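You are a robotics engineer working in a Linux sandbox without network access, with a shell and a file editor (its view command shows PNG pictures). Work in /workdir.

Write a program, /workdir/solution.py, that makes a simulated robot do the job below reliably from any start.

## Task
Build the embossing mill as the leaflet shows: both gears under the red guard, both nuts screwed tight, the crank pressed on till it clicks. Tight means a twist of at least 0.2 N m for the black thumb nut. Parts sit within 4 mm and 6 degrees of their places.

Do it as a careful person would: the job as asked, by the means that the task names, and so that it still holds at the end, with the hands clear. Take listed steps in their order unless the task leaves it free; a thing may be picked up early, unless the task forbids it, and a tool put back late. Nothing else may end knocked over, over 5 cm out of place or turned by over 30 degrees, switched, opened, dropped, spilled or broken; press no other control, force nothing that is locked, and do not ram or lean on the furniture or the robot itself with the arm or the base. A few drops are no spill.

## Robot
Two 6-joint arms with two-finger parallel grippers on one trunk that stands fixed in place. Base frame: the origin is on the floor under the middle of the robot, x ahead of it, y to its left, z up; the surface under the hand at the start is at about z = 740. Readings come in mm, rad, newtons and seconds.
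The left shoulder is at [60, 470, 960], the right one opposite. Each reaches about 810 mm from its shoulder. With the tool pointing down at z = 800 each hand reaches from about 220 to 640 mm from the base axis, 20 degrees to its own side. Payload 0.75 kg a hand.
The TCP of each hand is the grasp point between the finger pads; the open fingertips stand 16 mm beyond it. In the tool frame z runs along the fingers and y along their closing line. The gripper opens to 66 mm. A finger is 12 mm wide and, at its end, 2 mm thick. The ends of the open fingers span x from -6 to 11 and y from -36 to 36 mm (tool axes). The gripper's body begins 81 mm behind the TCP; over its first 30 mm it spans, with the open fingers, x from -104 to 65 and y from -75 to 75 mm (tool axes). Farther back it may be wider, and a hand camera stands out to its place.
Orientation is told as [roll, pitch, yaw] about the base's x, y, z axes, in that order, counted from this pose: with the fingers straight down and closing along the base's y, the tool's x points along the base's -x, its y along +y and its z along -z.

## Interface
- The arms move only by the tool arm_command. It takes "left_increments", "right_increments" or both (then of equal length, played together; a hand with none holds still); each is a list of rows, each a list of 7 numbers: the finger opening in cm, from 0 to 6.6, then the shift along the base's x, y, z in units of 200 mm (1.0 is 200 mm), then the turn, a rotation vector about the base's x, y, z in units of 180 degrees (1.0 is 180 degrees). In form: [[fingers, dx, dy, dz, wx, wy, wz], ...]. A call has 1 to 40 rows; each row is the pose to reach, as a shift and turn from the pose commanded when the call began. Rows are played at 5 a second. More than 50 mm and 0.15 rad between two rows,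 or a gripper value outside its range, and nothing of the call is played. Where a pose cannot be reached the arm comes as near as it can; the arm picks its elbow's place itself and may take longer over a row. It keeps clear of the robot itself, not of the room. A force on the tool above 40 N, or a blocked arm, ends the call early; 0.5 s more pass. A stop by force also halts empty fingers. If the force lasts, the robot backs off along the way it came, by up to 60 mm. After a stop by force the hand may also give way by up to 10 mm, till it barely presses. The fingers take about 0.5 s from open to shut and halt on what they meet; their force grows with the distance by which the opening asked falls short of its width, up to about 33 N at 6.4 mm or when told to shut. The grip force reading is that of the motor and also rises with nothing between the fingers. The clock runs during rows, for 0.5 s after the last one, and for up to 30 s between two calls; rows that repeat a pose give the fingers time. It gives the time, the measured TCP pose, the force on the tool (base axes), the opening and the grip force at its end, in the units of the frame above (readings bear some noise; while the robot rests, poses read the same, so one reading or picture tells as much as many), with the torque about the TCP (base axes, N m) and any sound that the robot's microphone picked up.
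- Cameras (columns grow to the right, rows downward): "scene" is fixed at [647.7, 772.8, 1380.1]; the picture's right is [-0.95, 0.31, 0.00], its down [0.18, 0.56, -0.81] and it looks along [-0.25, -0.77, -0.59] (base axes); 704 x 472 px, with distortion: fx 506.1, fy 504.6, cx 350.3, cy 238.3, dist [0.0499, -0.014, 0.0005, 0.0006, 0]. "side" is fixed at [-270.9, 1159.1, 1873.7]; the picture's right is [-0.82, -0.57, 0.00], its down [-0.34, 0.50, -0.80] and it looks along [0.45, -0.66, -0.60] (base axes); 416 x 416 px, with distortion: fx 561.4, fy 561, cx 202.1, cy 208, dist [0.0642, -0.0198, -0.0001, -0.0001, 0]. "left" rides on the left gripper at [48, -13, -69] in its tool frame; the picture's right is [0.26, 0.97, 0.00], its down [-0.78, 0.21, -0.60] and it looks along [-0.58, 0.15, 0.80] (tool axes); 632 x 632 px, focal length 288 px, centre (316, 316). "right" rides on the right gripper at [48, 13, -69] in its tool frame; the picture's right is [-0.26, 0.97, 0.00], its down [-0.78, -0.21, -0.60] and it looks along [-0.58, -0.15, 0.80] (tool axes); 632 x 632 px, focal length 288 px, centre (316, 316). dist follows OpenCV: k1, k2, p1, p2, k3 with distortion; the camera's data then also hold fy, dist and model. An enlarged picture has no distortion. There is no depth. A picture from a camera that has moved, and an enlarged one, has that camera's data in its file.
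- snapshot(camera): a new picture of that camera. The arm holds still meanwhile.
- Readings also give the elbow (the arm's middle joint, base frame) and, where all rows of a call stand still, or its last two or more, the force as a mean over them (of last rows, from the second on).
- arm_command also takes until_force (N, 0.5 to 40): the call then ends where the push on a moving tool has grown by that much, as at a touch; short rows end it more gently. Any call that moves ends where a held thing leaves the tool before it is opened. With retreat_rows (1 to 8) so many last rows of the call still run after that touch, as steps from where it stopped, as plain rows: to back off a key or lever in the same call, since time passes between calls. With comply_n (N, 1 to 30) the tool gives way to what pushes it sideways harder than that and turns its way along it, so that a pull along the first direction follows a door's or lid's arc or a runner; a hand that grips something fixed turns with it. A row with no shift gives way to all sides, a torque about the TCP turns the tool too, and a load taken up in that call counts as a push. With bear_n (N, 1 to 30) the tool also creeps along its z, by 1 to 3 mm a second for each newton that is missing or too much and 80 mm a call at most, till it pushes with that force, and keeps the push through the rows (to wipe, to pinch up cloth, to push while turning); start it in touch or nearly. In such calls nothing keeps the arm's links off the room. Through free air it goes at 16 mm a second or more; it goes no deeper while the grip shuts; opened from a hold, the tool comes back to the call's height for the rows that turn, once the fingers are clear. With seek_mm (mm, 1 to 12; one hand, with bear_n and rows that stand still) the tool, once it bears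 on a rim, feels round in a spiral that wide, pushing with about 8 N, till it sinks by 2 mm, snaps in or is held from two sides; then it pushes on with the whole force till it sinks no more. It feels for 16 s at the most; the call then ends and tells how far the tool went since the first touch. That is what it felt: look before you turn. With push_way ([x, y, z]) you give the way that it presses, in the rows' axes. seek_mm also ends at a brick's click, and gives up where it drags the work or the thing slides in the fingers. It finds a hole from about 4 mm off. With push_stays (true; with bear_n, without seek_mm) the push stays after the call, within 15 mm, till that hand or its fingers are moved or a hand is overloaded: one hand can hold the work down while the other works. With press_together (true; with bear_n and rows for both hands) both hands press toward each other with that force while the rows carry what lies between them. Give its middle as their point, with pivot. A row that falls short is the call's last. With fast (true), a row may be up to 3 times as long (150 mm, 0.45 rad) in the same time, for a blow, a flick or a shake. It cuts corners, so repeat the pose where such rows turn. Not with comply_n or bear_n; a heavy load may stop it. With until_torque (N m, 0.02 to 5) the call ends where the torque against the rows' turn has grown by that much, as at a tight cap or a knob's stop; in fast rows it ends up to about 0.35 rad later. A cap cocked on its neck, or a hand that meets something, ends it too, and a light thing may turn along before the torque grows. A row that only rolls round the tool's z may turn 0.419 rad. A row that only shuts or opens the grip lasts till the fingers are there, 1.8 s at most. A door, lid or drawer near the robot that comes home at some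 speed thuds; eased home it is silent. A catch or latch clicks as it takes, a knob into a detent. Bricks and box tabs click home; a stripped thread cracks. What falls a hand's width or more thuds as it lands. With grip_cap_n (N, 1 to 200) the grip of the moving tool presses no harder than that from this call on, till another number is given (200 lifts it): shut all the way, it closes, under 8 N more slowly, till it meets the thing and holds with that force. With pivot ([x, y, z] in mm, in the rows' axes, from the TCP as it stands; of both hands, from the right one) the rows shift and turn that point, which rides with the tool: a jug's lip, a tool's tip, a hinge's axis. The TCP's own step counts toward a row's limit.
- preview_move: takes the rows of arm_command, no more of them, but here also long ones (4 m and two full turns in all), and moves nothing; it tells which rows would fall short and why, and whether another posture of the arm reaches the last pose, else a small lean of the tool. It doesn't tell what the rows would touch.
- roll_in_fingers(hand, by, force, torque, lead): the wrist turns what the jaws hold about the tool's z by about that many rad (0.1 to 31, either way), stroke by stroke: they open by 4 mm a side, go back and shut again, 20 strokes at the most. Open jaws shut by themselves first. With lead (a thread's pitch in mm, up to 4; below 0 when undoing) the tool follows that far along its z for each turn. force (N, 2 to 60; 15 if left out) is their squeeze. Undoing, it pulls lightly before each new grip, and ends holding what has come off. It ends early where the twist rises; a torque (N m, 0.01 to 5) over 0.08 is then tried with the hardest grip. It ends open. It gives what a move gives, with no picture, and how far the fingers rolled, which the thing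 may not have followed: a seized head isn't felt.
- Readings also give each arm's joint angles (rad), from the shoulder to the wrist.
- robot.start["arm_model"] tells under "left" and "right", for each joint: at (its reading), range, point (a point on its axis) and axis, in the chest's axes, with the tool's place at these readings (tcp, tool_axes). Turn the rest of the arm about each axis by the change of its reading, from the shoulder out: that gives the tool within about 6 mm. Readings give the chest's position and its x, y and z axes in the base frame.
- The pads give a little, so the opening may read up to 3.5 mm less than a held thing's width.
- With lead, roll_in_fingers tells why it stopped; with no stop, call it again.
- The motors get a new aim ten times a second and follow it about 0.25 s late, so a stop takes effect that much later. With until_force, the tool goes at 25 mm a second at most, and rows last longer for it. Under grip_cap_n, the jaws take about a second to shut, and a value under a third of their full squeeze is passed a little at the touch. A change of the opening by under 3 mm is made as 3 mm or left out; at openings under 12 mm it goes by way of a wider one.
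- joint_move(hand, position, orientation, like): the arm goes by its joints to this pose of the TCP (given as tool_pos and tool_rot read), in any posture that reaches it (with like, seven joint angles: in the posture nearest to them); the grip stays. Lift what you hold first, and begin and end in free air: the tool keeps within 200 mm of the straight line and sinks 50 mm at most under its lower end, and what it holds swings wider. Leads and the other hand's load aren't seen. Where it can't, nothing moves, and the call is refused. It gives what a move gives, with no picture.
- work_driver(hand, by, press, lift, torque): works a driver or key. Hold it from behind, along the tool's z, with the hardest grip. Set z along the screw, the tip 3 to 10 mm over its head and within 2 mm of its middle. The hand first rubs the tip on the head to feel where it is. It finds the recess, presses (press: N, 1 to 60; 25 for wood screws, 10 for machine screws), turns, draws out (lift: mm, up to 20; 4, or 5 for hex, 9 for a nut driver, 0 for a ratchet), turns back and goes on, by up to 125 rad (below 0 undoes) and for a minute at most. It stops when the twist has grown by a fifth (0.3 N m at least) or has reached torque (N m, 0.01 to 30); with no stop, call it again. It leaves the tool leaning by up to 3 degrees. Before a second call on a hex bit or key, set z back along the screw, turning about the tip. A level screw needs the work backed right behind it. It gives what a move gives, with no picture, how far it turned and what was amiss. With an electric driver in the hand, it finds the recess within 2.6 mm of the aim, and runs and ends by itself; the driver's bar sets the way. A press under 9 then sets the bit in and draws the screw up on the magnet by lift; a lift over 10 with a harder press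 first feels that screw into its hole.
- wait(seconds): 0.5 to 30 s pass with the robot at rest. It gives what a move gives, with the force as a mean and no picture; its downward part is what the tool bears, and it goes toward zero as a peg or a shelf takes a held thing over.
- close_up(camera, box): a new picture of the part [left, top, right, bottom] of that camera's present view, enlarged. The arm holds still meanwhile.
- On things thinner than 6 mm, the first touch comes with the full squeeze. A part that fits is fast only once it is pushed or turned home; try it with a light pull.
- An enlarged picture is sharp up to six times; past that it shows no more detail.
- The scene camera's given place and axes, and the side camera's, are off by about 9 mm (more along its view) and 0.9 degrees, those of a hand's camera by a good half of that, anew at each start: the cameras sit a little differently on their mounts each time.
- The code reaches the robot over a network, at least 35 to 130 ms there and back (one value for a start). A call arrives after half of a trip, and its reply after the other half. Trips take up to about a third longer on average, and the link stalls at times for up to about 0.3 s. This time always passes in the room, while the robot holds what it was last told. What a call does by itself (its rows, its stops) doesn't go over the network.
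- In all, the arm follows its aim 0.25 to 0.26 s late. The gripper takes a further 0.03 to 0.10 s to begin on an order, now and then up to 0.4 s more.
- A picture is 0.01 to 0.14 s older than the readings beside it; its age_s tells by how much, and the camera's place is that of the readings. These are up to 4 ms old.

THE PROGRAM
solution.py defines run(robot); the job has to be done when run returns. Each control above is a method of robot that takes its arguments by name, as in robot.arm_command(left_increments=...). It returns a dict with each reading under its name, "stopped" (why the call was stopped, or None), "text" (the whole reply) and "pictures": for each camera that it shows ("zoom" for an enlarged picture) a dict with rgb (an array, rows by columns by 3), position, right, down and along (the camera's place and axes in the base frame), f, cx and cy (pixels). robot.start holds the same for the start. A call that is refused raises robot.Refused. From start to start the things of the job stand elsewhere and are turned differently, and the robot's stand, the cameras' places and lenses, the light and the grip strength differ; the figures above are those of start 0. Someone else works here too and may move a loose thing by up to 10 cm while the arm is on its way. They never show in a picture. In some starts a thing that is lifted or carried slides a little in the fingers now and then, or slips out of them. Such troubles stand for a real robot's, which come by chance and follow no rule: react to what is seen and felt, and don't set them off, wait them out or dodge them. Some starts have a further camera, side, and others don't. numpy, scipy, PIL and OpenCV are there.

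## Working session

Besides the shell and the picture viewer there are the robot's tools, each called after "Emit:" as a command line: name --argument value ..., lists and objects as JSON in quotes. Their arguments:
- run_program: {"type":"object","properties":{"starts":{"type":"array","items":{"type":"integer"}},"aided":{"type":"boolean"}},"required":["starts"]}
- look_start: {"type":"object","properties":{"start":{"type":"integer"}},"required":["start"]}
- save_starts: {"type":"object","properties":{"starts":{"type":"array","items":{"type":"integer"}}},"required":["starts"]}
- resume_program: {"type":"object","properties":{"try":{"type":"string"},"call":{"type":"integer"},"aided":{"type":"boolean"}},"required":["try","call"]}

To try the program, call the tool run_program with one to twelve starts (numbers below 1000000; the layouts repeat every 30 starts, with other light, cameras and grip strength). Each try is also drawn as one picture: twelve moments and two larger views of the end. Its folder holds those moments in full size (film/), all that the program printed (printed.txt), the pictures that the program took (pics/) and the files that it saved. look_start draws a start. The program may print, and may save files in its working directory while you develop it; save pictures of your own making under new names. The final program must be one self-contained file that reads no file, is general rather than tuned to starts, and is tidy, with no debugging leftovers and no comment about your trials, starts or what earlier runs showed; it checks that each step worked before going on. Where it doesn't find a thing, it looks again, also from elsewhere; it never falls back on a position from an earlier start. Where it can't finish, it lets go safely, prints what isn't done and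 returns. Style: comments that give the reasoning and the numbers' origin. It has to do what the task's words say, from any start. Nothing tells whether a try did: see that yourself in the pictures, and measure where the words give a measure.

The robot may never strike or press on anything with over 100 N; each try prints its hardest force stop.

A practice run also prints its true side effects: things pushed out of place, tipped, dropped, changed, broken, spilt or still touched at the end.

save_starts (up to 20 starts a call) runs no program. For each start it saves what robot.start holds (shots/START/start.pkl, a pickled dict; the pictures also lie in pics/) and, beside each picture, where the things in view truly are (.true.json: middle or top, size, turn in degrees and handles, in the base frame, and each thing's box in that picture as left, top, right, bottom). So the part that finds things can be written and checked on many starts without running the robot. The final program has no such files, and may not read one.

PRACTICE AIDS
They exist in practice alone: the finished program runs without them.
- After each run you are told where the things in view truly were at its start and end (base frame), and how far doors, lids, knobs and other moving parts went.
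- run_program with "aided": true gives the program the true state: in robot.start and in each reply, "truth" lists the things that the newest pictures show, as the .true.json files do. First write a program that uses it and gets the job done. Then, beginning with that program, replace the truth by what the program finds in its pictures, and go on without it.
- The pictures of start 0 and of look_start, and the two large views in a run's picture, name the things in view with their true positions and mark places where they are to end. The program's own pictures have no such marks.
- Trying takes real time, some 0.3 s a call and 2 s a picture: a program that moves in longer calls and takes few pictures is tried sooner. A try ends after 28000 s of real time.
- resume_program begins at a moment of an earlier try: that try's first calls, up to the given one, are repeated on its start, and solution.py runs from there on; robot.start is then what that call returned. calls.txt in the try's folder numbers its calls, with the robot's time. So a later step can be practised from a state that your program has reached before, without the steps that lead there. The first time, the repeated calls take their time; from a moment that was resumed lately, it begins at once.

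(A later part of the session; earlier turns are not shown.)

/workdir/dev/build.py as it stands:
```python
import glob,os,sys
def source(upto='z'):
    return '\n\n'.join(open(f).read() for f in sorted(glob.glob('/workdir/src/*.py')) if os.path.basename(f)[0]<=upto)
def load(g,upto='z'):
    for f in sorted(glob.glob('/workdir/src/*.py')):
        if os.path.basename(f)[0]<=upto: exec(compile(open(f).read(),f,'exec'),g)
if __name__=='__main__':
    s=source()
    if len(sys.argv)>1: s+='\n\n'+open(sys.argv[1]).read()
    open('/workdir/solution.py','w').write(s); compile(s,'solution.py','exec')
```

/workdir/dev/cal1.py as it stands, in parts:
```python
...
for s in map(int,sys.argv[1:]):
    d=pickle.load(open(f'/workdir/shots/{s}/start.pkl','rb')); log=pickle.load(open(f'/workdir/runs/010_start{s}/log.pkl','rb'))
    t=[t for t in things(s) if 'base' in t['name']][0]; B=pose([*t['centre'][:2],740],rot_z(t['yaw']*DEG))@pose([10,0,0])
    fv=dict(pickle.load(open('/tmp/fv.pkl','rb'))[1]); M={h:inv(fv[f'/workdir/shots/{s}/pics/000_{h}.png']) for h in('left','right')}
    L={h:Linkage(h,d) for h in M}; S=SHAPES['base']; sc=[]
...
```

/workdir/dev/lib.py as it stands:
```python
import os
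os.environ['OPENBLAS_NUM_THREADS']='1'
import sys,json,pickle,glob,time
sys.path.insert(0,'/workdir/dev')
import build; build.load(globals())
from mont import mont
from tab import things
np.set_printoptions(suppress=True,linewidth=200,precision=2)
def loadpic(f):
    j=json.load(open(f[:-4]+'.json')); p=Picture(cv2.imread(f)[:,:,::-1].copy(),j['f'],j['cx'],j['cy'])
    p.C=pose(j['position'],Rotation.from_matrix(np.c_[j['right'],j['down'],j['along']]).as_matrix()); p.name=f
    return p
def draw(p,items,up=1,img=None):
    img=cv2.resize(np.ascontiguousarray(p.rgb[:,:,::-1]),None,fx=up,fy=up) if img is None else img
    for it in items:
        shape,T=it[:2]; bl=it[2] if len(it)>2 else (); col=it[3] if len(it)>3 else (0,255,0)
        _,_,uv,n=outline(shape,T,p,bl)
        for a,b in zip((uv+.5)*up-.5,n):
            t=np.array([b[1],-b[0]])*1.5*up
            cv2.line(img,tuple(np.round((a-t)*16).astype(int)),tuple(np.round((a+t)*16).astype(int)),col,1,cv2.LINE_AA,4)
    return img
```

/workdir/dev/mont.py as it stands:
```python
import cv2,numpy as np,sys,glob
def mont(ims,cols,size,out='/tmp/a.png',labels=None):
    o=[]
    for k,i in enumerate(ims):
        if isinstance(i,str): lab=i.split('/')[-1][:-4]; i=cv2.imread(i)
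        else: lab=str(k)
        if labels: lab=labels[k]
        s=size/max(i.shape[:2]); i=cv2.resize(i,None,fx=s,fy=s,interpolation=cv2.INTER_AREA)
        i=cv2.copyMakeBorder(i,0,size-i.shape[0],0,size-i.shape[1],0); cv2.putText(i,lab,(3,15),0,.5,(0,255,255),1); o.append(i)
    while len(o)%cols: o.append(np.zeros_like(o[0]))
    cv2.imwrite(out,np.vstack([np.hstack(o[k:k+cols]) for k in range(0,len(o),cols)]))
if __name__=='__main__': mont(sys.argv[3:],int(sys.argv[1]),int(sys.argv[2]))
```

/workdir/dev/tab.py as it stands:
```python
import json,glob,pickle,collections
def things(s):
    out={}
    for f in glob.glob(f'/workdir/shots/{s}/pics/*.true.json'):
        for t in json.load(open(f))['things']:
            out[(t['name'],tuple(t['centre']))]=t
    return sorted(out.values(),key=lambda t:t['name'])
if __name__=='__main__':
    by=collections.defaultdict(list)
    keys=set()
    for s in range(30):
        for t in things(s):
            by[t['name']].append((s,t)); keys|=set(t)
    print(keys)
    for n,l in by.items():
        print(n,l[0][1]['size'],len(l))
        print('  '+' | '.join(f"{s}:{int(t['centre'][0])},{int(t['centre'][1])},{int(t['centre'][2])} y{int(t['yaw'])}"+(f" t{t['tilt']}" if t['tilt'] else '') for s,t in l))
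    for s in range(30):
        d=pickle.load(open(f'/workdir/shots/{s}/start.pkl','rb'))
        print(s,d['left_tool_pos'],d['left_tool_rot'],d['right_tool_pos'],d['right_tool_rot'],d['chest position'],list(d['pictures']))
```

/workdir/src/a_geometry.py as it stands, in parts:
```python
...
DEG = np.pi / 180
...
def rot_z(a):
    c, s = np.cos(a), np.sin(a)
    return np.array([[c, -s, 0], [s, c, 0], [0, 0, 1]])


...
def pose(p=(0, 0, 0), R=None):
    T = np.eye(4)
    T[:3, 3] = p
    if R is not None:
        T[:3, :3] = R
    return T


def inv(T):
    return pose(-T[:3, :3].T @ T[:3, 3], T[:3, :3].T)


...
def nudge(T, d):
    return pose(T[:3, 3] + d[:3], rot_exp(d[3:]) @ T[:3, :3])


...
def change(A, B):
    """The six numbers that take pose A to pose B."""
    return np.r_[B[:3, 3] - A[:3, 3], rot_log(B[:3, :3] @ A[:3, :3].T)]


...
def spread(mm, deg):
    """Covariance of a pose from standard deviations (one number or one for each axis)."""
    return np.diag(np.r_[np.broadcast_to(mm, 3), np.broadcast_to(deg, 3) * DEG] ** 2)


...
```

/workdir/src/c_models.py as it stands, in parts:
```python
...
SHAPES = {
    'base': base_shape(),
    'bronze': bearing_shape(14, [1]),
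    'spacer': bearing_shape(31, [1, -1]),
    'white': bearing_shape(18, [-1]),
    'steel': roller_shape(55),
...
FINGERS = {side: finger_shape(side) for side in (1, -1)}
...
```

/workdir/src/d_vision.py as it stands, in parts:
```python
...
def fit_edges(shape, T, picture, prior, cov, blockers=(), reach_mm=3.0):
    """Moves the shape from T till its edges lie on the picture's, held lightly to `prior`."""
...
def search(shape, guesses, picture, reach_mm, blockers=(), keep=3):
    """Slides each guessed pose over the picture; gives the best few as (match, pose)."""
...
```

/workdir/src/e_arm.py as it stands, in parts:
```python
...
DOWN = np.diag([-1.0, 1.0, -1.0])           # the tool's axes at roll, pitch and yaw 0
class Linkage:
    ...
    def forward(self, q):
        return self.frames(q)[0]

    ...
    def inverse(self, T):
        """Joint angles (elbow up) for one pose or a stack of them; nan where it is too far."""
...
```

```bash
cd /workdir/dev; cat > st1.py <<'EOF'
from lib import *
np.set_printoptions(formatter=dict(float=lambda v:f'{v:5.1f}'))
for s in(8,28):
    d=pickle.load(open(f'/workdir/shots/{s}/start.pkl','rb')); log=pickle.load(open(f'/workdir/runs/011_start{s}/log.pkl','rb')); L=Linkage('left',d)
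    t=[t for t in things(s) if 'base' in t['name']][0]; B=pose([*t['centre'][:2],740],rot_z(t['yaw']*DEG))@pose([10,0,0])
    M=inv(dict(pickle.load(open('/tmp/fv.pkl','rb'))[1])[f'/workdir/shots/{s}/pics/000_left.png']); S=SHAPES['base']; bl=[(FINGERS[k],inv(M)@pose([0,k*33,0]),1.) for k in(1,-1)]
    fs=iter(sorted(glob.glob(f'/workdir/runs/011_start{s}/pics/*zoom.png'))); c=np.array([t['centre'][0]-50,t['centre'][1]+40,940.]); T=None
    for i,l in enumerate(log):
        c=c+l['d']
        if 'pic' not in l: continue
        p=loadpic(next(fs))
        if T is None: T=inv(L.forward(l['q'])@M)@B; T=search(S,[nudge(T,np.r_[0,0,z,T[:3,2]*a*DEG]) for a in(-4,0,4) for z in(-10,0,10)],p,30,bl)[0][1]; T=fit_edges(S,T,p,T,spread(10,5),bl,5).T
        f=fit_edges(S,T,p,T,spread(10,5),bl,2.5); T=f.T; W=B@inv(M@T)
        if i==0: W0=W; c0=c; print(f.score)
        if i%2==0 or i>=len(log)-12: print(i,c-c0,'true',change(W0,W)[:3],'e',(l['q']-L.inverse(pose(c,DOWN)))*1000)
EOF
python3 st1.py
```

```text
0.7567788488915053
0 [  0.0   0.0   0.0] true [  0.0   0.0   0.0] e [ -1.6   8.5  -3.1   0.0   7.0  -2.6]
2 [  0.0   0.0   0.0] true [ -0.3   0.1  -1.3] e [ -1.6   8.5  -1.1   0.0   5.0  -2.6]
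4 [  0.0   0.0   0.0] true [ -0.5   0.1  -1.7] e [ -1.6   9.5  -1.1   0.0   5.0  -2.6]
6 [  0.0   0.0  -0.8] true [ -0.6   0.2  -2.2] e [ -1.6   8.8  -2.6   0.0   5.2  -2.6]
8 [  0.0   0.0  -1.6] true [ -0.8   0.4  -3.5] e [ -1.6   8.1  -0.1   2.0   4.4  -2.6]
10 [  0.0   0.0  -2.4] true [ -0.9   0.4  -4.3] e [ -1.6   9.4   1.5   2.0   4.6  -2.6]
12 [  0.0   0.0  -3.2] true [ -0.9   0.3  -4.8] e [  0.4   8.7   0.0   2.0   4.7  -2.6]
14 [  0.0   0.0  -4.0] true [ -1.0   0.3  -5.3] e [  0.4   7.9  -1.4   2.0   6.9  -2.6]
16 [  0.0   0.0  -4.8] true [ -1.0   0.3  -6.2] e [  0.4   7.2   1.1   2.0   4.1  -2.6]
18 [  0.8   0.8  -4.8] true [ -1.2   0.8  -7.3] e [  2.5  10.0   0.7   2.0   4.7  -0.5]
20 [  1.6   1.6  -4.8] true [ -0.5   2.1  -8.5] e [  1.6  10.7   3.4   2.0   3.3  -0.4]
22 [  2.4   2.4  -4.8] true [ -0.5   2.4  -9.0] e [  3.8  11.5   4.0   2.0   2.9   1.8]
24 [  3.2   3.2  -4.8] true [  0.6   3.1  -9.4] e [  1.9  12.2   3.7   2.0   1.5   1.9]
26 [  4.0   4.0  -4.8] true [  1.6   4.1  -9.8] e [  2.1  13.0   2.4   2.0   2.0   1.1]
28 [  4.8   4.8  -4.8] true [  2.3   4.8 -10.1] e [  3.2  14.7   1.1   2.0   2.6   1.2]
30 [  5.6   5.6  -4.8] true [  2.9   5.4 -10.5] e [  3.4  15.4   1.8   2.0   3.1   1.4]
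32 [  6.4   6.4  -4.8] true [  3.1   6.8 -11.7] e [  3.5  16.1   4.6   2.0   1.7   1.5]
34 [  5.6   5.6  -4.8] true [  3.2   7.0 -11.9] e [  1.4  15.4   6.8   2.0   1.1  -0.6]
36 [  4.8   4.8  -4.8] true [  3.2   7.0 -12.0] e [ -2.8  14.7   8.1   2.0   0.6  -2.8]
38 [  4.0   4.0  -4.8] true [  2.8   6.6 -12.1] e [ -2.9  14.0   9.4   2.0   0.0  -4.9]
40 [  3.2   3.2  -4.8] true [  2.3   6.1 -12.1] e [ -3.1  13.2  10.7   2.0  -0.5  -5.1]
42 [  2.4   2.4  -4.8] true [  1.6   5.4 -12.0] e [ -3.2  12.5  11.0   2.0  -1.1  -7.2]
44 [  1.6   1.6  -4.8] true [  1.1   4.9 -12.0] e [ -4.4  11.7  12.4   2.0  -1.7  -7.4]
46 [  0.8   0.8  -4.8] true [  0.0   4.0 -12.0] e [ -4.5  11.0  13.7   2.0  -2.3  -6.5]
48 [  0.0   0.0  -4.8] true [ -0.6   3.4 -11.9] e [ -4.6  10.2  15.1   2.0  -2.9  -6.6]
50 [  0.0   0.0  -4.8] true [ -0.7   1.9  -8.9] e [ -2.6  10.2   6.1   2.0   4.1  -4.6]
52 [  0.0   0.0  -4.8] true [ -0.1   0.8  -7.1] e [ -2.6  10.2  -0.9   2.0   6.1  -4.6]
54 [  0.0   0.0  -4.8] true [ -0.5   1.2  -8.1] e [ -2.6  10.2   2.1   2.0   2.1  -4.6]
56 [  0.0   0.0  -4.8] true [ -0.4   0.8  -7.1] e [ -1.6  10.2  -0.9   2.0   6.1  -4.6]
58 [  0.0   0.0  -4.8] true [ -1.0   1.2  -8.2] e [ -1.6  10.2   4.1   2.0   2.1  -2.6]
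60 [  0.0   0.0  -4.8] true [ -0.5   0.2  -6.5] e [ -1.6  10.2  -0.9   2.0   6.1  -2.6]
0.7326462741206193
0 [  0.0   0.0   0.0] true [  0.0   0.0   0.0] e [ -4.0  10.8 -11.9  -2.0  13.5  -4.0]
2 [  1.0  -1.0   0.0] true [ -0.5   0.1  -1.1] e [ -1.6   6.7   0.1  -2.0   7.6  -1.6]
4 [  2.0  -2.0   0.0] true [ -0.8   0.3  -2.6] e [ -1.1   1.6  13.2  -2.0   2.6  -1.1]
6 [  3.0  -3.0   0.0] true [  0.1  -0.9  -4.9] e [ -0.7   6.4  14.5  -2.0  -2.5  -0.7]
8 [  4.0  -4.0   0.0] true [  1.3  -2.7  -4.4] e [ -0.3   9.1   7.9  -2.0   0.4  -0.3]
10 [  5.0  -5.0   0.0] true [  2.0  -3.7  -4.4] e [  0.1   5.8  12.5  -2.0  -0.9   0.1]
12 [  6.0  -6.0   0.0] true [  2.6  -4.6  -5.1] e [  0.5   6.3  15.3  -2.0  -3.2   0.5]
14 [  7.0  -7.0   0.0] true [  3.9  -6.2  -4.7] e [  0.9   8.8   8.2  -2.0   0.4   0.9]
16 [  8.0  -8.0   0.0] true [  5.0  -7.6  -5.1] e [  1.3  12.2   3.3  -2.0   3.9   1.3]
18 [  6.6  -6.6   0.0] true [  3.8  -6.0  -8.3] e [  0.8  21.4  -3.6  -2.0   7.6   0.8]
20 [  5.2  -5.2   0.0] true [  2.6  -4.4 -12.5] e [  0.2  30.5  -4.2  -2.0   7.1   0.2]
22 [  3.8  -3.8   0.0] true [  1.3  -2.4 -16.6] e [ -0.4  37.4  -4.4  -2.0   7.4  -0.4]
24 [  2.4  -2.4   0.0] true [ -0.5  -0.2 -20.7] e [ -1.0  46.1  -5.3  -2.0   8.6  -1.0]
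26 [  1.0  -1.0   0.0] true [ -1.9   1.7 -24.3] e [ -1.6  53.7  -4.9  -2.0   7.6  -1.6]
28 [ -0.4   0.4   0.0] true [ -3.4   2.9 -24.0] e [ -0.2  53.2  -6.3  -2.0   7.5  -2.2]
30 [ -1.8   1.8   0.0] true [ -4.3   3.9 -23.8] e [ -0.7  54.6  -9.4  -2.0   8.2  -2.7]
32 [ -3.2   3.2   0.0] true [ -6.2   6.2 -23.1] e [ -1.3  48.8  -1.2  -2.0   6.8  -1.3]
34 [ -4.6   4.6   0.0] true [ -7.0   7.0 -23.5] e [ -2.0  53.9  -6.8  -2.0   9.3  -2.0]
36 [ -6.0   6.0   0.0] true [ -8.7   8.6 -22.5] e [ -0.6  50.9  -6.2  -2.0   8.7  -2.6]
38 [ -7.4   7.4   0.0] true [-10.3  10.5 -21.8] e [ -1.2  48.9  -2.3  -2.0   7.9  -3.2]
40 [ -8.8   8.8   0.0] true [-11.4  11.8 -22.6] e [ -1.8  49.7  -2.3  -2.0   6.0  -3.8]
42 [-10.2  10.2   0.0] true [-13.4  13.3 -21.3] e [ -1.4  46.4  -1.1  -2.0   8.1  -2.4]
44 [-11.6  11.6   0.0] true [-14.6  13.8 -21.2] e [ -2.0  49.1  -5.6  -2.0   9.0  -2.0]
46 [-13.0  13.0   0.0] true [-16.0  15.5 -21.6] e [ -2.7  49.6  -5.0  -2.0   9.8  -2.7]
48 [-13.0  13.0   0.0] true [-24.0  17.3 -14.4] e [ -0.7  26.6  -3.0  -2.0   7.8  -0.7]
50 [-13.0  13.0   0.0] true [-22.9  16.5 -10.5] e [ -0.7  21.6  -5.0  -2.0   7.8  -0.7]
52 [-13.0  13.0   0.0] true [-16.0  13.9  -8.3] e [ -0.7  21.6  -1.0  -2.0   7.8  -0.7]
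54 [-13.0  13.0   0.0] true [-15.0  12.4  -4.8] e [  1.3  21.6 -12.0  -2.0  14.8  -0.7]
56 [-13.0  13.0   0.0] true [-15.2  12.4  -5.2] e [  1.3  19.6 -10.0  -2.0  10.8  -0.7]
58 [-13.0  13.0   0.0] true [-15.4  12.7  -6.2] e [  1.3  19.6  -5.0  -2.0   7.8  -0.7]
```

```bash
cd /workdir && ls -la . src dev runs && wc -l src/*.py dev/*.py
```

```text
.:
total 64
drwxr-xr-x  8 agent agent  4096 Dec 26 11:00 .
drwxr-xr-x 22 root  root   4096 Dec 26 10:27 ..
drwxr-xr-x  3 agent agent  4096 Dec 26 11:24 dev
drwxr-xr-x  2 agent agent  4096 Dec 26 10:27 pics
drwxr-xr-x 28 agent agent  4096 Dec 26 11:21 runs
drwxr-xr-x 32 agent agent  4096 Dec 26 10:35 shots
-rw-r--r--  1 agent agent 28024 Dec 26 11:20 solution.py
drwxr-xr-x  2 agent agent  4096 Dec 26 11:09 src
drwxr-xr-x  3 agent agent  4096 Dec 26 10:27 start0

dev:
total 120
drwxr-xr-x 3 agent agent 4096 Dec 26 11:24 .
drwxr-xr-x 8 agent agent 4096 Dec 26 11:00 ..
drwxr-xr-x 2 agent agent 4096 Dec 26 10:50 __pycache__
-rw-r--r-- 1 agent agent  495 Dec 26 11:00 build.py
-rw-r--r-- 1 agent agent 1721 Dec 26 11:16 cal1.py
-rw-r--r-- 1 agent agent 2165 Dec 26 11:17 cal2.py
-rw-r--r-- 1 agent agent 1336 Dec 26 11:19 cal3.py
-rw-r--r-- 1 agent agent 1785 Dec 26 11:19 cal4.py
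-rw-r--r-- 1 agent agent 1208 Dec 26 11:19 cal5.py
-rw-r--r-- 1 agent agent  299 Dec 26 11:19 cal6.py
-rw-r--r-- 1 agent agent 1488 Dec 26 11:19 cal7.py
-rw-r--r-- 1 agent agent 1492 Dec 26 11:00 fb.py
-rw-r--r-- 1 agent agent  371 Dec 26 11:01 fb2.py
-rw-r--r-- 1 agent agent 1088 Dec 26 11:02 fb3.py
-rw-r--r-- 1 agent agent 1880 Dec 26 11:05 ff.py
-rw-r--r-- 1 agent agent 2834 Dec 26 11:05 ff2.py
-rw-r--r-- 1 agent agent 1800 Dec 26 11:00 fitshape.py
-rw-r--r-- 1 agent agent 3563 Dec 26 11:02 fp.py
-rw-r--r-- 1 agent agent 1980 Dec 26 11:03 fp2.py
-rw-r--r-- 1 agent agent 2949 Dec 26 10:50 kin.py
-rw-r--r-- 1 agent agent 1009 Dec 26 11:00 lib.py
-rw-r--r-- 1 agent agent 1381 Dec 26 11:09 mock.py
-rw-r--r-- 1 agent agent  697 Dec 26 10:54 mont.py
-rw-r--r-- 1 agent agent 1228 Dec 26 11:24 st1.py
-rw-r--r-- 1 agent agent  694 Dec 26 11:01 t1.py
-rw-r--r-- 1 agent agent 1453 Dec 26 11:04 t2.py
-rw-r--r-- 1 agent agent 1090 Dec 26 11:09 t3.py
-rw-r--r-- 1 agent agent  944 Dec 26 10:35 tab.py
-rw-r--r-- 1 agent agent 2938 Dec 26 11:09 x_cal.py
-rw-r--r-- 1 agent agent 1355 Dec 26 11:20 x_step.py

runs:
total 112
drwxr-xr-x 28 agent agent 4096 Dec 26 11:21 .
drwxr-xr-x  8 agent agent 4096 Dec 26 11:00 ..
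drwxr-xr-x  4 agent agent 4096 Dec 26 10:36 003_start0
drwxr-xr-x  3 agent agent 4096 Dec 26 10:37 004_start12
drwxr-xr-x  4 agent agent 4096 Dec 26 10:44 005_start0
drwxr-xr-x  4 agent agent 4096 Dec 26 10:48 006_start0
drwxr-xr-x  4 agent agent 4096 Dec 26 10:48 006_start1
drwxr-xr-x  4 agent agent 4096 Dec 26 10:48 006_start2
drwxr-xr-x  4 agent agent 4096 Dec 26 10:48 006_start4
drwxr-xr-x  4 agent agent 4096 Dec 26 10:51 007_start0
drwxr-xr-x  4 agent agent 4096 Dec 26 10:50 007_start11
drwxr-xr-x  4 agent agent 4096 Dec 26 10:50 007_start2
drwxr-xr-x  4 agent agent 4096 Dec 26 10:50 007_start20
drwxr-xr-x  4 agent agent 4096 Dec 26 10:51 007_start26
drwxr-xr-x  4 agent agent 4096 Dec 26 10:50 007_start8
drwxr-xr-x  4 agent agent 4096 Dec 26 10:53 008_start0
drwxr-xr-x  4 agent agent 4096 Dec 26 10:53 008_start11
drwxr-xr-x  4 agent agent 4096 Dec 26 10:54 008_start2
drwxr-xr-x  4 agent agent 4096 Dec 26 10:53 008_start20
drwxr-xr-x  4 agent agent 4096 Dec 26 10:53 008_start26
drwxr-xr-x  4 agent agent 4096 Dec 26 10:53 008_start8
drwxr-xr-x  4 agent agent 4096 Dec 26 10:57 009_start8
drwxr-xr-x  4 agent agent 4096 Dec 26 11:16 010_start0
drwxr-xr-x  4 agent agent 4096 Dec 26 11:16 010_start17
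drwxr-xr-x  4 agent agent 4096 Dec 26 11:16 010_start25
drwxr-xr-x  4 agent agent 4096 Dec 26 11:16 010_start8
drwxr-xr-x  4 agent agent 4096 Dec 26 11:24 011_start28
drwxr-xr-x  4 agent agent 4096 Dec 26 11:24 011_start8

src:
total 44
drwxr-xr-x 2 agent agent 4096 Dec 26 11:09 .
drwxr-xr-x 8 agent agent 4096 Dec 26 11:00 ..
-rw-r--r-- 1 agent agent 2350 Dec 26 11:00 a_geometry.py
-rw-r--r-- 1 agent agent 7837 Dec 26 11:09 b_shapes.py
-rw-r--r-- 1 agent agent 4892 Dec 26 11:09 c_models.py
-rw-r--r-- 1 agent agent 8630 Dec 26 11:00 d_vision.py
-rw-r--r-- 1 agent agent 2950 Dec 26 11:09 e_arm.py
  102 src/a_geometry.py
  156 src/b_shapes.py
   98 src/c_models.py
  164 src/d_vision.py
   55 src/e_arm.py
   10 dev/build.py
   21 dev/cal1.py
   32 dev/cal2.py
   22 dev/cal3.py
   25 dev/cal4.py
   21 dev/cal5.py
    4 dev/cal6.py
   22 dev/cal7.py
   22 dev/fb.py
    8 dev/fb2.py
   20 dev/fb3.py
   34 dev/ff.py
   39 dev/ff2.py
   28 dev/fitshape.py
   56 dev/fp.py
   33 dev/fp2.py
   55 dev/kin.py
   21 dev/lib.py
   26 dev/mock.py
   12 dev/mont.py
   15 dev/st1.py
   10 dev/t1.py
   24 dev/t2.py
   15 dev/t3.py
   20 dev/tab.py
   43 dev/x_cal.py
   24 dev/x_step.py
 1237 total
```

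```bash
cd /workdir && cat src/a_geometry.py src/b_shapes.py src/c_models.py
```

```text
import itertools

import cv2
import numpy as np
from scipy.spatial.transform import Rotation

cv2.setNumThreads(1)

# ----------------------------------------------------------------------------------------
# Poses. All lengths are mm, all angles rad. A pose is a 4 x 4 matrix; a small change of a
# pose is six numbers (shift, then turn about the pose's own origin) in the outer frame's axes.
# ----------------------------------------------------------------------------------------

DEG = np.pi / 180
TABLE_Z = 740.0
UP = np.array([0.0, 0.0, 1.0])


def rot_x(a):
    c, s = np.cos(a), np.sin(a)
    return np.array([[1, 0, 0], [0, c, -s], [0, s, c]])


def rot_y(a):
    c, s = np.cos(a), np.sin(a)
    return np.array([[c, 0, s], [0, 1, 0], [-s, 0, c]])


def rot_z(a):
    c, s = np.cos(a), np.sin(a)
    return np.array([[c, -s, 0], [s, c, 0], [0, 0, 1]])


def rot_exp(w):
    return cv2.Rodrigues(np.asarray(w, float))[0]


def rot_log(R):
    return Rotation.from_matrix(R).as_rotvec()


def pose(p=(0, 0, 0), R=None):
    T = np.eye(4)
    T[:3, 3] = p
    if R is not None:
        T[:3, :3] = R
    return T


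def inv(T):
    return pose(-T[:3, :3].T @ T[:3, 3], T[:3, :3].T)


def apply(T, P):
    return np.asarray(P, float) @ T[:3, :3].T + T[:3, 3]


def nudge(T, d):
    return pose(T[:3, 3] + d[:3], rot_exp(d[3:]) @ T[:3, :3])


def shifted(T, d):
    return pose(T[:3, 3] + d, T[:3, :3])


def change(A, B):
    """The six numbers that take pose A to pose B."""
    return np.r_[B[:3, 3] - A[:3, 3], rot_log(B[:3, :3] @ A[:3, :3].T)]


def norm(v):
    return float(np.linalg.norm(v))


def unit(v):
    v = np.asarray(v, float)
    return v / np.maximum(np.linalg.norm(v, axis=-1, keepdims=True), 1e-12)


def skew(v):
    return np.array([[0, -v[2], v[1]], [v[2], 0, -v[0]], [-v[1], v[0], 0]])


def wrap(a):
    return (a + np.pi) % (2 * np.pi) - np.pi


def spread(mm, deg):
    """Covariance of a pose from standard deviations (one number or one for each axis)."""
    return np.diag(np.r_[np.broadcast_to(mm, 3), np.broadcast_to(deg, 3) * DEG] ** 2)


def carry(arm):
    """Maps a small change of one pose to that of a pose fixed to it, `arm` away."""
    A = np.eye(6)
    A[:3, 3:] = -skew(arm)
    return A


def turned(R):
    """Maps a small change of a pose into axes turned by R."""
    return np.kron(np.eye(2), R)
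# ----------------------------------------------------------------------------------------
# Shapes. A thing is a union of convex solids less some convex cuts. The same shape gives the
# edges that are looked for in pictures, hides what lies behind it, and keeps the hands away.
# ----------------------------------------------------------------------------------------

class Solid:
    """The convex body between two matching polygons."""

    def __init__(self, first, second, edges=True):
        self.corners = np.vstack([first, second]).astype(float)
        self.edges = edges
        a, b = np.split(self.corners, 2)
        a2, b2 = np.roll(a, -1, 0), np.roll(b, -1, 0)
        normals = unit(np.vstack([np.cross(b2 - a, b - a2), np.cross(a, a2).sum(0), np.cross(b, b2).sum(0)]))
        middles = np.vstack([(a + a2 + b + b2) / 4, a.mean(0), b.mean(0)])
        self.normals = normals * np.sign(((middles - self.corners.mean(0)) * normals).sum(1))[:, None]
        self.offsets = (self.corners @ self.normals.T).max(0)

    def edge_list(self):
        """(corner, corner, face, face) for each edge."""
        k = len(self.corners) // 2
        for i in range(k):
            j = (i + 1) % k
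            yield from ((i, j, i, k), (k + i, k + j, i, k + 1), (j, k + j, i, j))


def prism(outline, axis, low, high, edges=True):
    """The outline, given in the two other axes in rising order, drawn out along `axis`."""
    outline = np.asarray(outline, float)
    return Solid(np.insert(outline, axis, low, 1), np.insert(outline, axis, high, 1), edges)


def box(x, y, z, edges=True):
    return prism([(x[0], y[0]), (x[1], y[0]), (x[1], y[1]), (x[0], y[1])], 2, *z, edges)


def circle(r, centre=(0, 0), sides=24, first=0.0, last=None):
    if last is None:
        a = np.arange(sides) * 2 * np.pi / sides
    else:
        a = np.linspace(first, last, sides + 1)
    return np.c_[np.cos(a), np.sin(a)] * r + centre


def cone(r_low, r_high, axis, low, high, centre=(0, 0), sides=24):
    return Solid(np.insert(circle(r_low, centre, sides), axis, low, 1),
                 np.insert(circle(r_high, centre, sides), axis, high, 1))


def rounded(x, y, r):
    corners = ((x[1] - r, y[1] - r), (x[0] + r, y[1] - r), (x[0] + r, y[0] + r), (x[1] - r, y[0] + r))
    return np.vstack([circle(r, c, 4, i * np.pi / 2, (i + 1) * np.pi / 2) for i, c in enumerate(corners)])


class Shape:
    def __init__(self, solids, cuts=(), step=2.5):
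        self.solids, self.cuts = list(solids), list(cuts)
        bodies = self.solids + self.cuts
        self.normals = np.vstack([s.normals for s in bodies]).astype(np.float32)
        self.offsets = np.concatenate([s.offsets for s in bodies]).astype(np.float32)
        self.starts = np.cumsum([0] + [len(s.offsets) for s in bodies])[:-1]
        self.corners = np.vstack([s.corners for s in self.solids])
        self.low, self.high = self.corners.min(0), self.corners.max(0)
        self.middle = (self.low + self.high) / 2
        self.radius = np.linalg.norm(self.corners - self.middle, axis=1).max()
        self._sample_edges(bodies, step)
        self._sample_skin()

    def distance(self, P):
        """How far points lie outside the shape (below 0: inside); too small off its corners."""
        d = np.maximum.reduceat(self.normals @ P.T.astype(np.float32) - self.offsets[:, None], self.starts)
        n = len(self.solids)
        out = d[:n].min(0)
        return np.maximum(out, -d[n:].min(0)) if self.cuts else out

    def hides(self, P, eye, grow=0.0):
        """Which of the points cannot be seen from `eye` for this shape, made `grow` thicker."""
        at = self.normals @ P.T.astype(np.float32) - self.offsets[:, None] - np.float32(grow)
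        rate = self.normals @ (eye - P).T.astype(np.float32)
        rate[rate == 0] = 1e-9
        t = -at / rate
        enter = np.maximum.reduceat(np.where(rate < 0, t, 0), self.starts).clip(0, None)
        leave = np.minimum.reduceat(np.where(rate > 0, t, 1), self.starts).clip(None, 1)
        n = len(self.solids)
        hit = enter[:n] < leave[:n]
        for c in range(n, len(self.starts)):
            hit &= ~((enter[c] <= enter[:n] + 1e-3) & (leave[c] >= leave[:n] - 1e-3))
        return hit.any(0)

    def _sample_edges(self, bodies, step):
        ends, share, faces = [], [], []
        first = 0
        for body in bodies:
            owed = 0.5
            for i, j, f, g in body.edge_list() if body.edges else ():
                length = norm(body.corners[i] - body.corners[j]) / step
                n = int(length + owed) if length < 1 else round(length)
                owed = (length + owed) % 1 if length < 1 else owed
                for k in range(n):
                    ends.append((first + i, first + j))
                    share.append((k + 0.5) / n)
                    faces.append((body.normals[f], body.normals[g]))
            first += len(body.corners)
        ends, share = np.array(ends, int).reshape(-1, 2), np.array(share)[:, None]
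        faces = np.array(faces).reshape(-1, 2, 3)
        corners = np.vstack([s.corners for s in bodies])
        a, b = corners[ends[:, 0]], corners[ends[:, 1]]
        P, along = a + (b - a) * share, unit(b - a)
        # A small ring round each sample tells a real edge from a seam between two solids.
        angle = (np.arange(16) + 0.37) * np.pi / 8
        ring = (faces[:, 0, None] * np.cos(angle)[:, None]
                + np.cross(along, faces[:, 0])[:, None] * np.sin(angle)[:, None])
        free = np.array([self.distance(P + 0.3 * ring[:, k]) > 0 for k in range(16)]).T
        count = free.sum(1)
        smooth = (faces[:, 0] * faces[:, 1]).sum(1) > np.cos(32 * DEG)
        keep = np.where(smooth, count >= 8, (count >= 2) & (count <= 14) & (abs(count - 8) >= 2))
        self.points, self.along, self.faces = P[keep], along[keep], faces[keep]
        self.smooth, self.convex = smooth[keep], count[keep] > 8
        self.outward = unit((ring * free[..., None]).sum(1))[keep]
        self.ends, self.share = ends[keep], share[keep]

    def _sample_skin(self):
        """Points on the surface, about 5 mm apart, for tests of clearance."""
        P = [self.corners]
        for body in self.solids:
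            a, b = np.split(body.corners, 2)
            k = len(a)
            for i in range(k):
                j = (i + 1) % k
                quads = [(a[i], a[j], b[i], b[j])] + [(e[i], e[j], e.mean(0), e.mean(0)) for e in (a, b)]
                for p, q, r, s in quads:
                    u = np.linspace(0, 1, int(max(norm(q - p), norm(s - r)) / 4) + 2)[:, None, None]
                    v = np.linspace(0, 1, int(max(norm(r - p), norm(s - q)) / 4) + 2)[None, :, None]
                    P.append(((p + (q - p) * u) * (1 - v) + (r + (s - r) * u) * v).reshape(-1, 3))
        P = np.vstack(P)
        P = P[np.sort(np.unique(np.floor(P / 5 + 0.13), axis=0, return_index=True)[1])]
        self.skin = P[np.abs(self.distance(P)) < 0.3]

    def visible_edges(self, eye):
        """Indices of the edge samples that show from `eye` (in the shape's own frame)."""
        facing = np.einsum('nkd,nd->nk', self.faces, eye - self.points) > 0
        index = np.flatnonzero(np.where(self.smooth, facing[:, 0] != facing[:, 1], True))
        return index[~self.hides(self.points[index] + 0.25 * self.outward[index], eye)]


class Wire:
    """Straight edges alone, all of them in view."""

    def __init__(self, segments, step=1.5):
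        points = [np.linspace(a, b, int(norm(np.subtract(a, b)) / step) + 2)[1:-1] for a, b in segments]
        self.points = np.vstack(points)
        self.along = np.vstack([[unit(p[-1] - p[0])] * len(p) for p in points])
        self.middle, self.radius = np.zeros(3), np.linalg.norm(self.points, axis=1).max()

    def visible_edges(self, eye):
        return np.arange(len(self.points))
# ----------------------------------------------------------------------------------------
# The kit and the hand. All sizes are measured from close-up pictures, to about 0.2 mm.
# The mill's frame has its origin on the table midway between the posts, x along the rollers
# toward the crank and z up. Each part's frame has the mill's axes when the part is in place.
# ----------------------------------------------------------------------------------------

POST_X, POST_TOP, SLOT_FLOOR = 44.0, 99.3, 35.4
DECK_Z, SOCKET_FLOOR = 16.7, 5.3
STUD_Y, STUD_TOP, PIN_TOP = 18.0, 115.8, 106.5


def base_shape():
    solids = [prism(rounded((-84, 64), (-72, 72), 8.3), 2, 0, DECK_Z)]
    cuts = [box((-76.1, -56.6), (-25.2, 25.2), (SOCKET_FLOOR, DECK_Z))]
    for s in (1, -1):
        x = sorted((s * 37.3, s * 50.7))
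        solids.append(prism([(-33.4, DECK_Z), (33.4, DECK_Z), (23.9, SLOT_FLOOR), (-23.9, SLOT_FLOOR)], 0, *x))
        cuts.append(box((-12, 12), sorted((s * 42.9, s * 57.0)), (SOCKET_FLOOR, DECK_Z)))
        for t in (1, -1):
            post = [(11.5, SLOT_FLOOR), (23.9, SLOT_FLOOR), (23.9, 98), (22.9, POST_TOP), (12.5, POST_TOP), (11.5, 98)]
            solids.append(prism(np.multiply(post, (t, 1)), 0, *x))
            top, centre = STUD_TOP if s == t else PIN_TOP, (s * POST_X, t * STUD_Y)
            solids += [cone(2.9, 2.9, 2, POST_TOP, top - 1.8, centre, 12), cone(2.9, 2, 2, top - 1.8, top, centre, 12)]
    return Shape(solids, cuts, 3.0)


def bearing_shape(height, grooves):
    z = (-height / 2, height / 2)
    solids = [box((-7.55, 7.55), (-11, 11), z)] + [box(x, (-15, 15), z) for x in ((-10.4, -7.55), (7.55, 10.4))]
    cuts = [prism(circle(6.2, (0, 0), 10, 0, -s * np.pi) + (0, s * z[1]), 0, -10.4, 10.4) for s in grooves]
    return Shape(solids, cuts, 1.4)


def roller_shape(end):
    return Shape([cone(15, 15, 0, -31, 31, sides=32), cone(6, 6, 0, -59, -31), cone(6, 6, 0, 31, end),
                  cone(16.6, 16.6, 0, -67, -59, sides=32)], (), 2.5)


def crank_shape():
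    """The origin is the bore's mouth; the arm points along -z."""
    knob = (0, -48.5)
    arm = np.vstack([circle(10, (0, 0), 8, 0, np.pi), circle(7.2, knob, 8, np.pi, 2 * np.pi)])
    return Shape([cone(10, 10, 0, 0, 17.7), prism(arm, 0, 17.7, 23.6), cone(6, 10, 0, 23.6, 29, knob),
                  cone(10, 10, 0, 29, 56.5, knob), cone(10, 6, 0, 56.5, 62, knob)], [cone(6.2, 6.2, 0, 0, 12)], 2.0)


SHAPES = {
    'base': base_shape(),
    'bronze': bearing_shape(14, [1]),
    'spacer': bearing_shape(31, [1, -1]),
    'white': bearing_shape(18, [-1]),
    'steel': roller_shape(55),
    'brass': roller_shape(73),
    'plate': Shape([prism(rounded((-54, 54), (-25, 25), 3), 2, -4, 4)],
                   [cone(3.55, 3.55, 2, -4, 4, (s * POST_X, t * STUD_Y), 16) for s in (1, -1) for t in (1, -1)], 2.0),
    'nut': Shape([cone(12.8, 12.8, 2, -7, 6, sides=32), cone(12.8, 12, 2, 6, 7, sides=32)], (), 1.2),
    'guard': Shape([box((-9.4, 9.4), (-25, 25), (0, 99))], [box((-6.4, 9.4), (-22.1, 22.1), (0, 96.2))], 2.5),
    'table': Shape([box((-29, 29), (-22, 22), (52.8, 60)), box((-11.6, 11.6), (-6.75, 6.75), (0, 52.8))], (), 2.0),
    'crank': crank_shape(),
}

TIP_Z, TIP_X = 16.5, 2.9        # the middle of the fingertips in the tool frame
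FULL_GAP = 66.0


def finger_inside(z):
    """The inner faces part toward the hand, so a flat-sided thing is pinched by the tips."""
    return 0.103 * (TIP_Z - z)


def finger_shape(side):
    def section(x_low, x_high, y_out, z):
        y_in = finger_inside(z)
        return [(x_low, side * y_in, z), (x_high, side * y_in, z), (x_high, side * y_out, z), (x_low, side * y_out, z)]

    sections = [section(-2, 7.8, 1.2, TIP_Z), section(-20.5, 17.7, 25.5, -35), section(-25, 28, 28, -47),
                section(-26, 32, 28, -58), section(-21, 27, 28, -81)]
    return Shape([Solid(a, b) for a, b in zip(sections, sections[1:])], (), 4.0)


def finger_edges():
    """The straight edges of the open fingers' inner faces, their windows and their backs."""
    segments = []
    for side in (1, -1):
        def at(x, z, back=0.0):
            return x, side * (FULL_GAP / 2 + 0.05 + 0.014 * x + finger_inside(z) + back), z

        front, rear, window = at(7.84, TIP_Z), at(-2.03, TIP_Z), at(1.44, -1.06)
        segments += [(front, rear), (rear, at(-24.36, -46)), (front, at(16.71, -30)),
                     (at(7.84, TIP_Z, 1.11), at(16.71, -30, 18.25)), (window, at(-16.75, -52)), (window, at(9.09, -40))]
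    return Wire(segments)


FINGERS = {side: finger_shape(side) for side in (1, -1)}
FINGER_EDGES = finger_edges()
# The rail, the motor and wrist, the block on the far side, and the hand camera on its stalk.
PALM = Shape([box((-24, 30), (-75, 75), (-104, -80)), box((-32, 30), (-32, 32), (-222, -104)),
              box((-105, -32), (-24, 24), (-140, -96)), box((30, 66), (-26, 26), (-94, -66))], (), 6.0)
```

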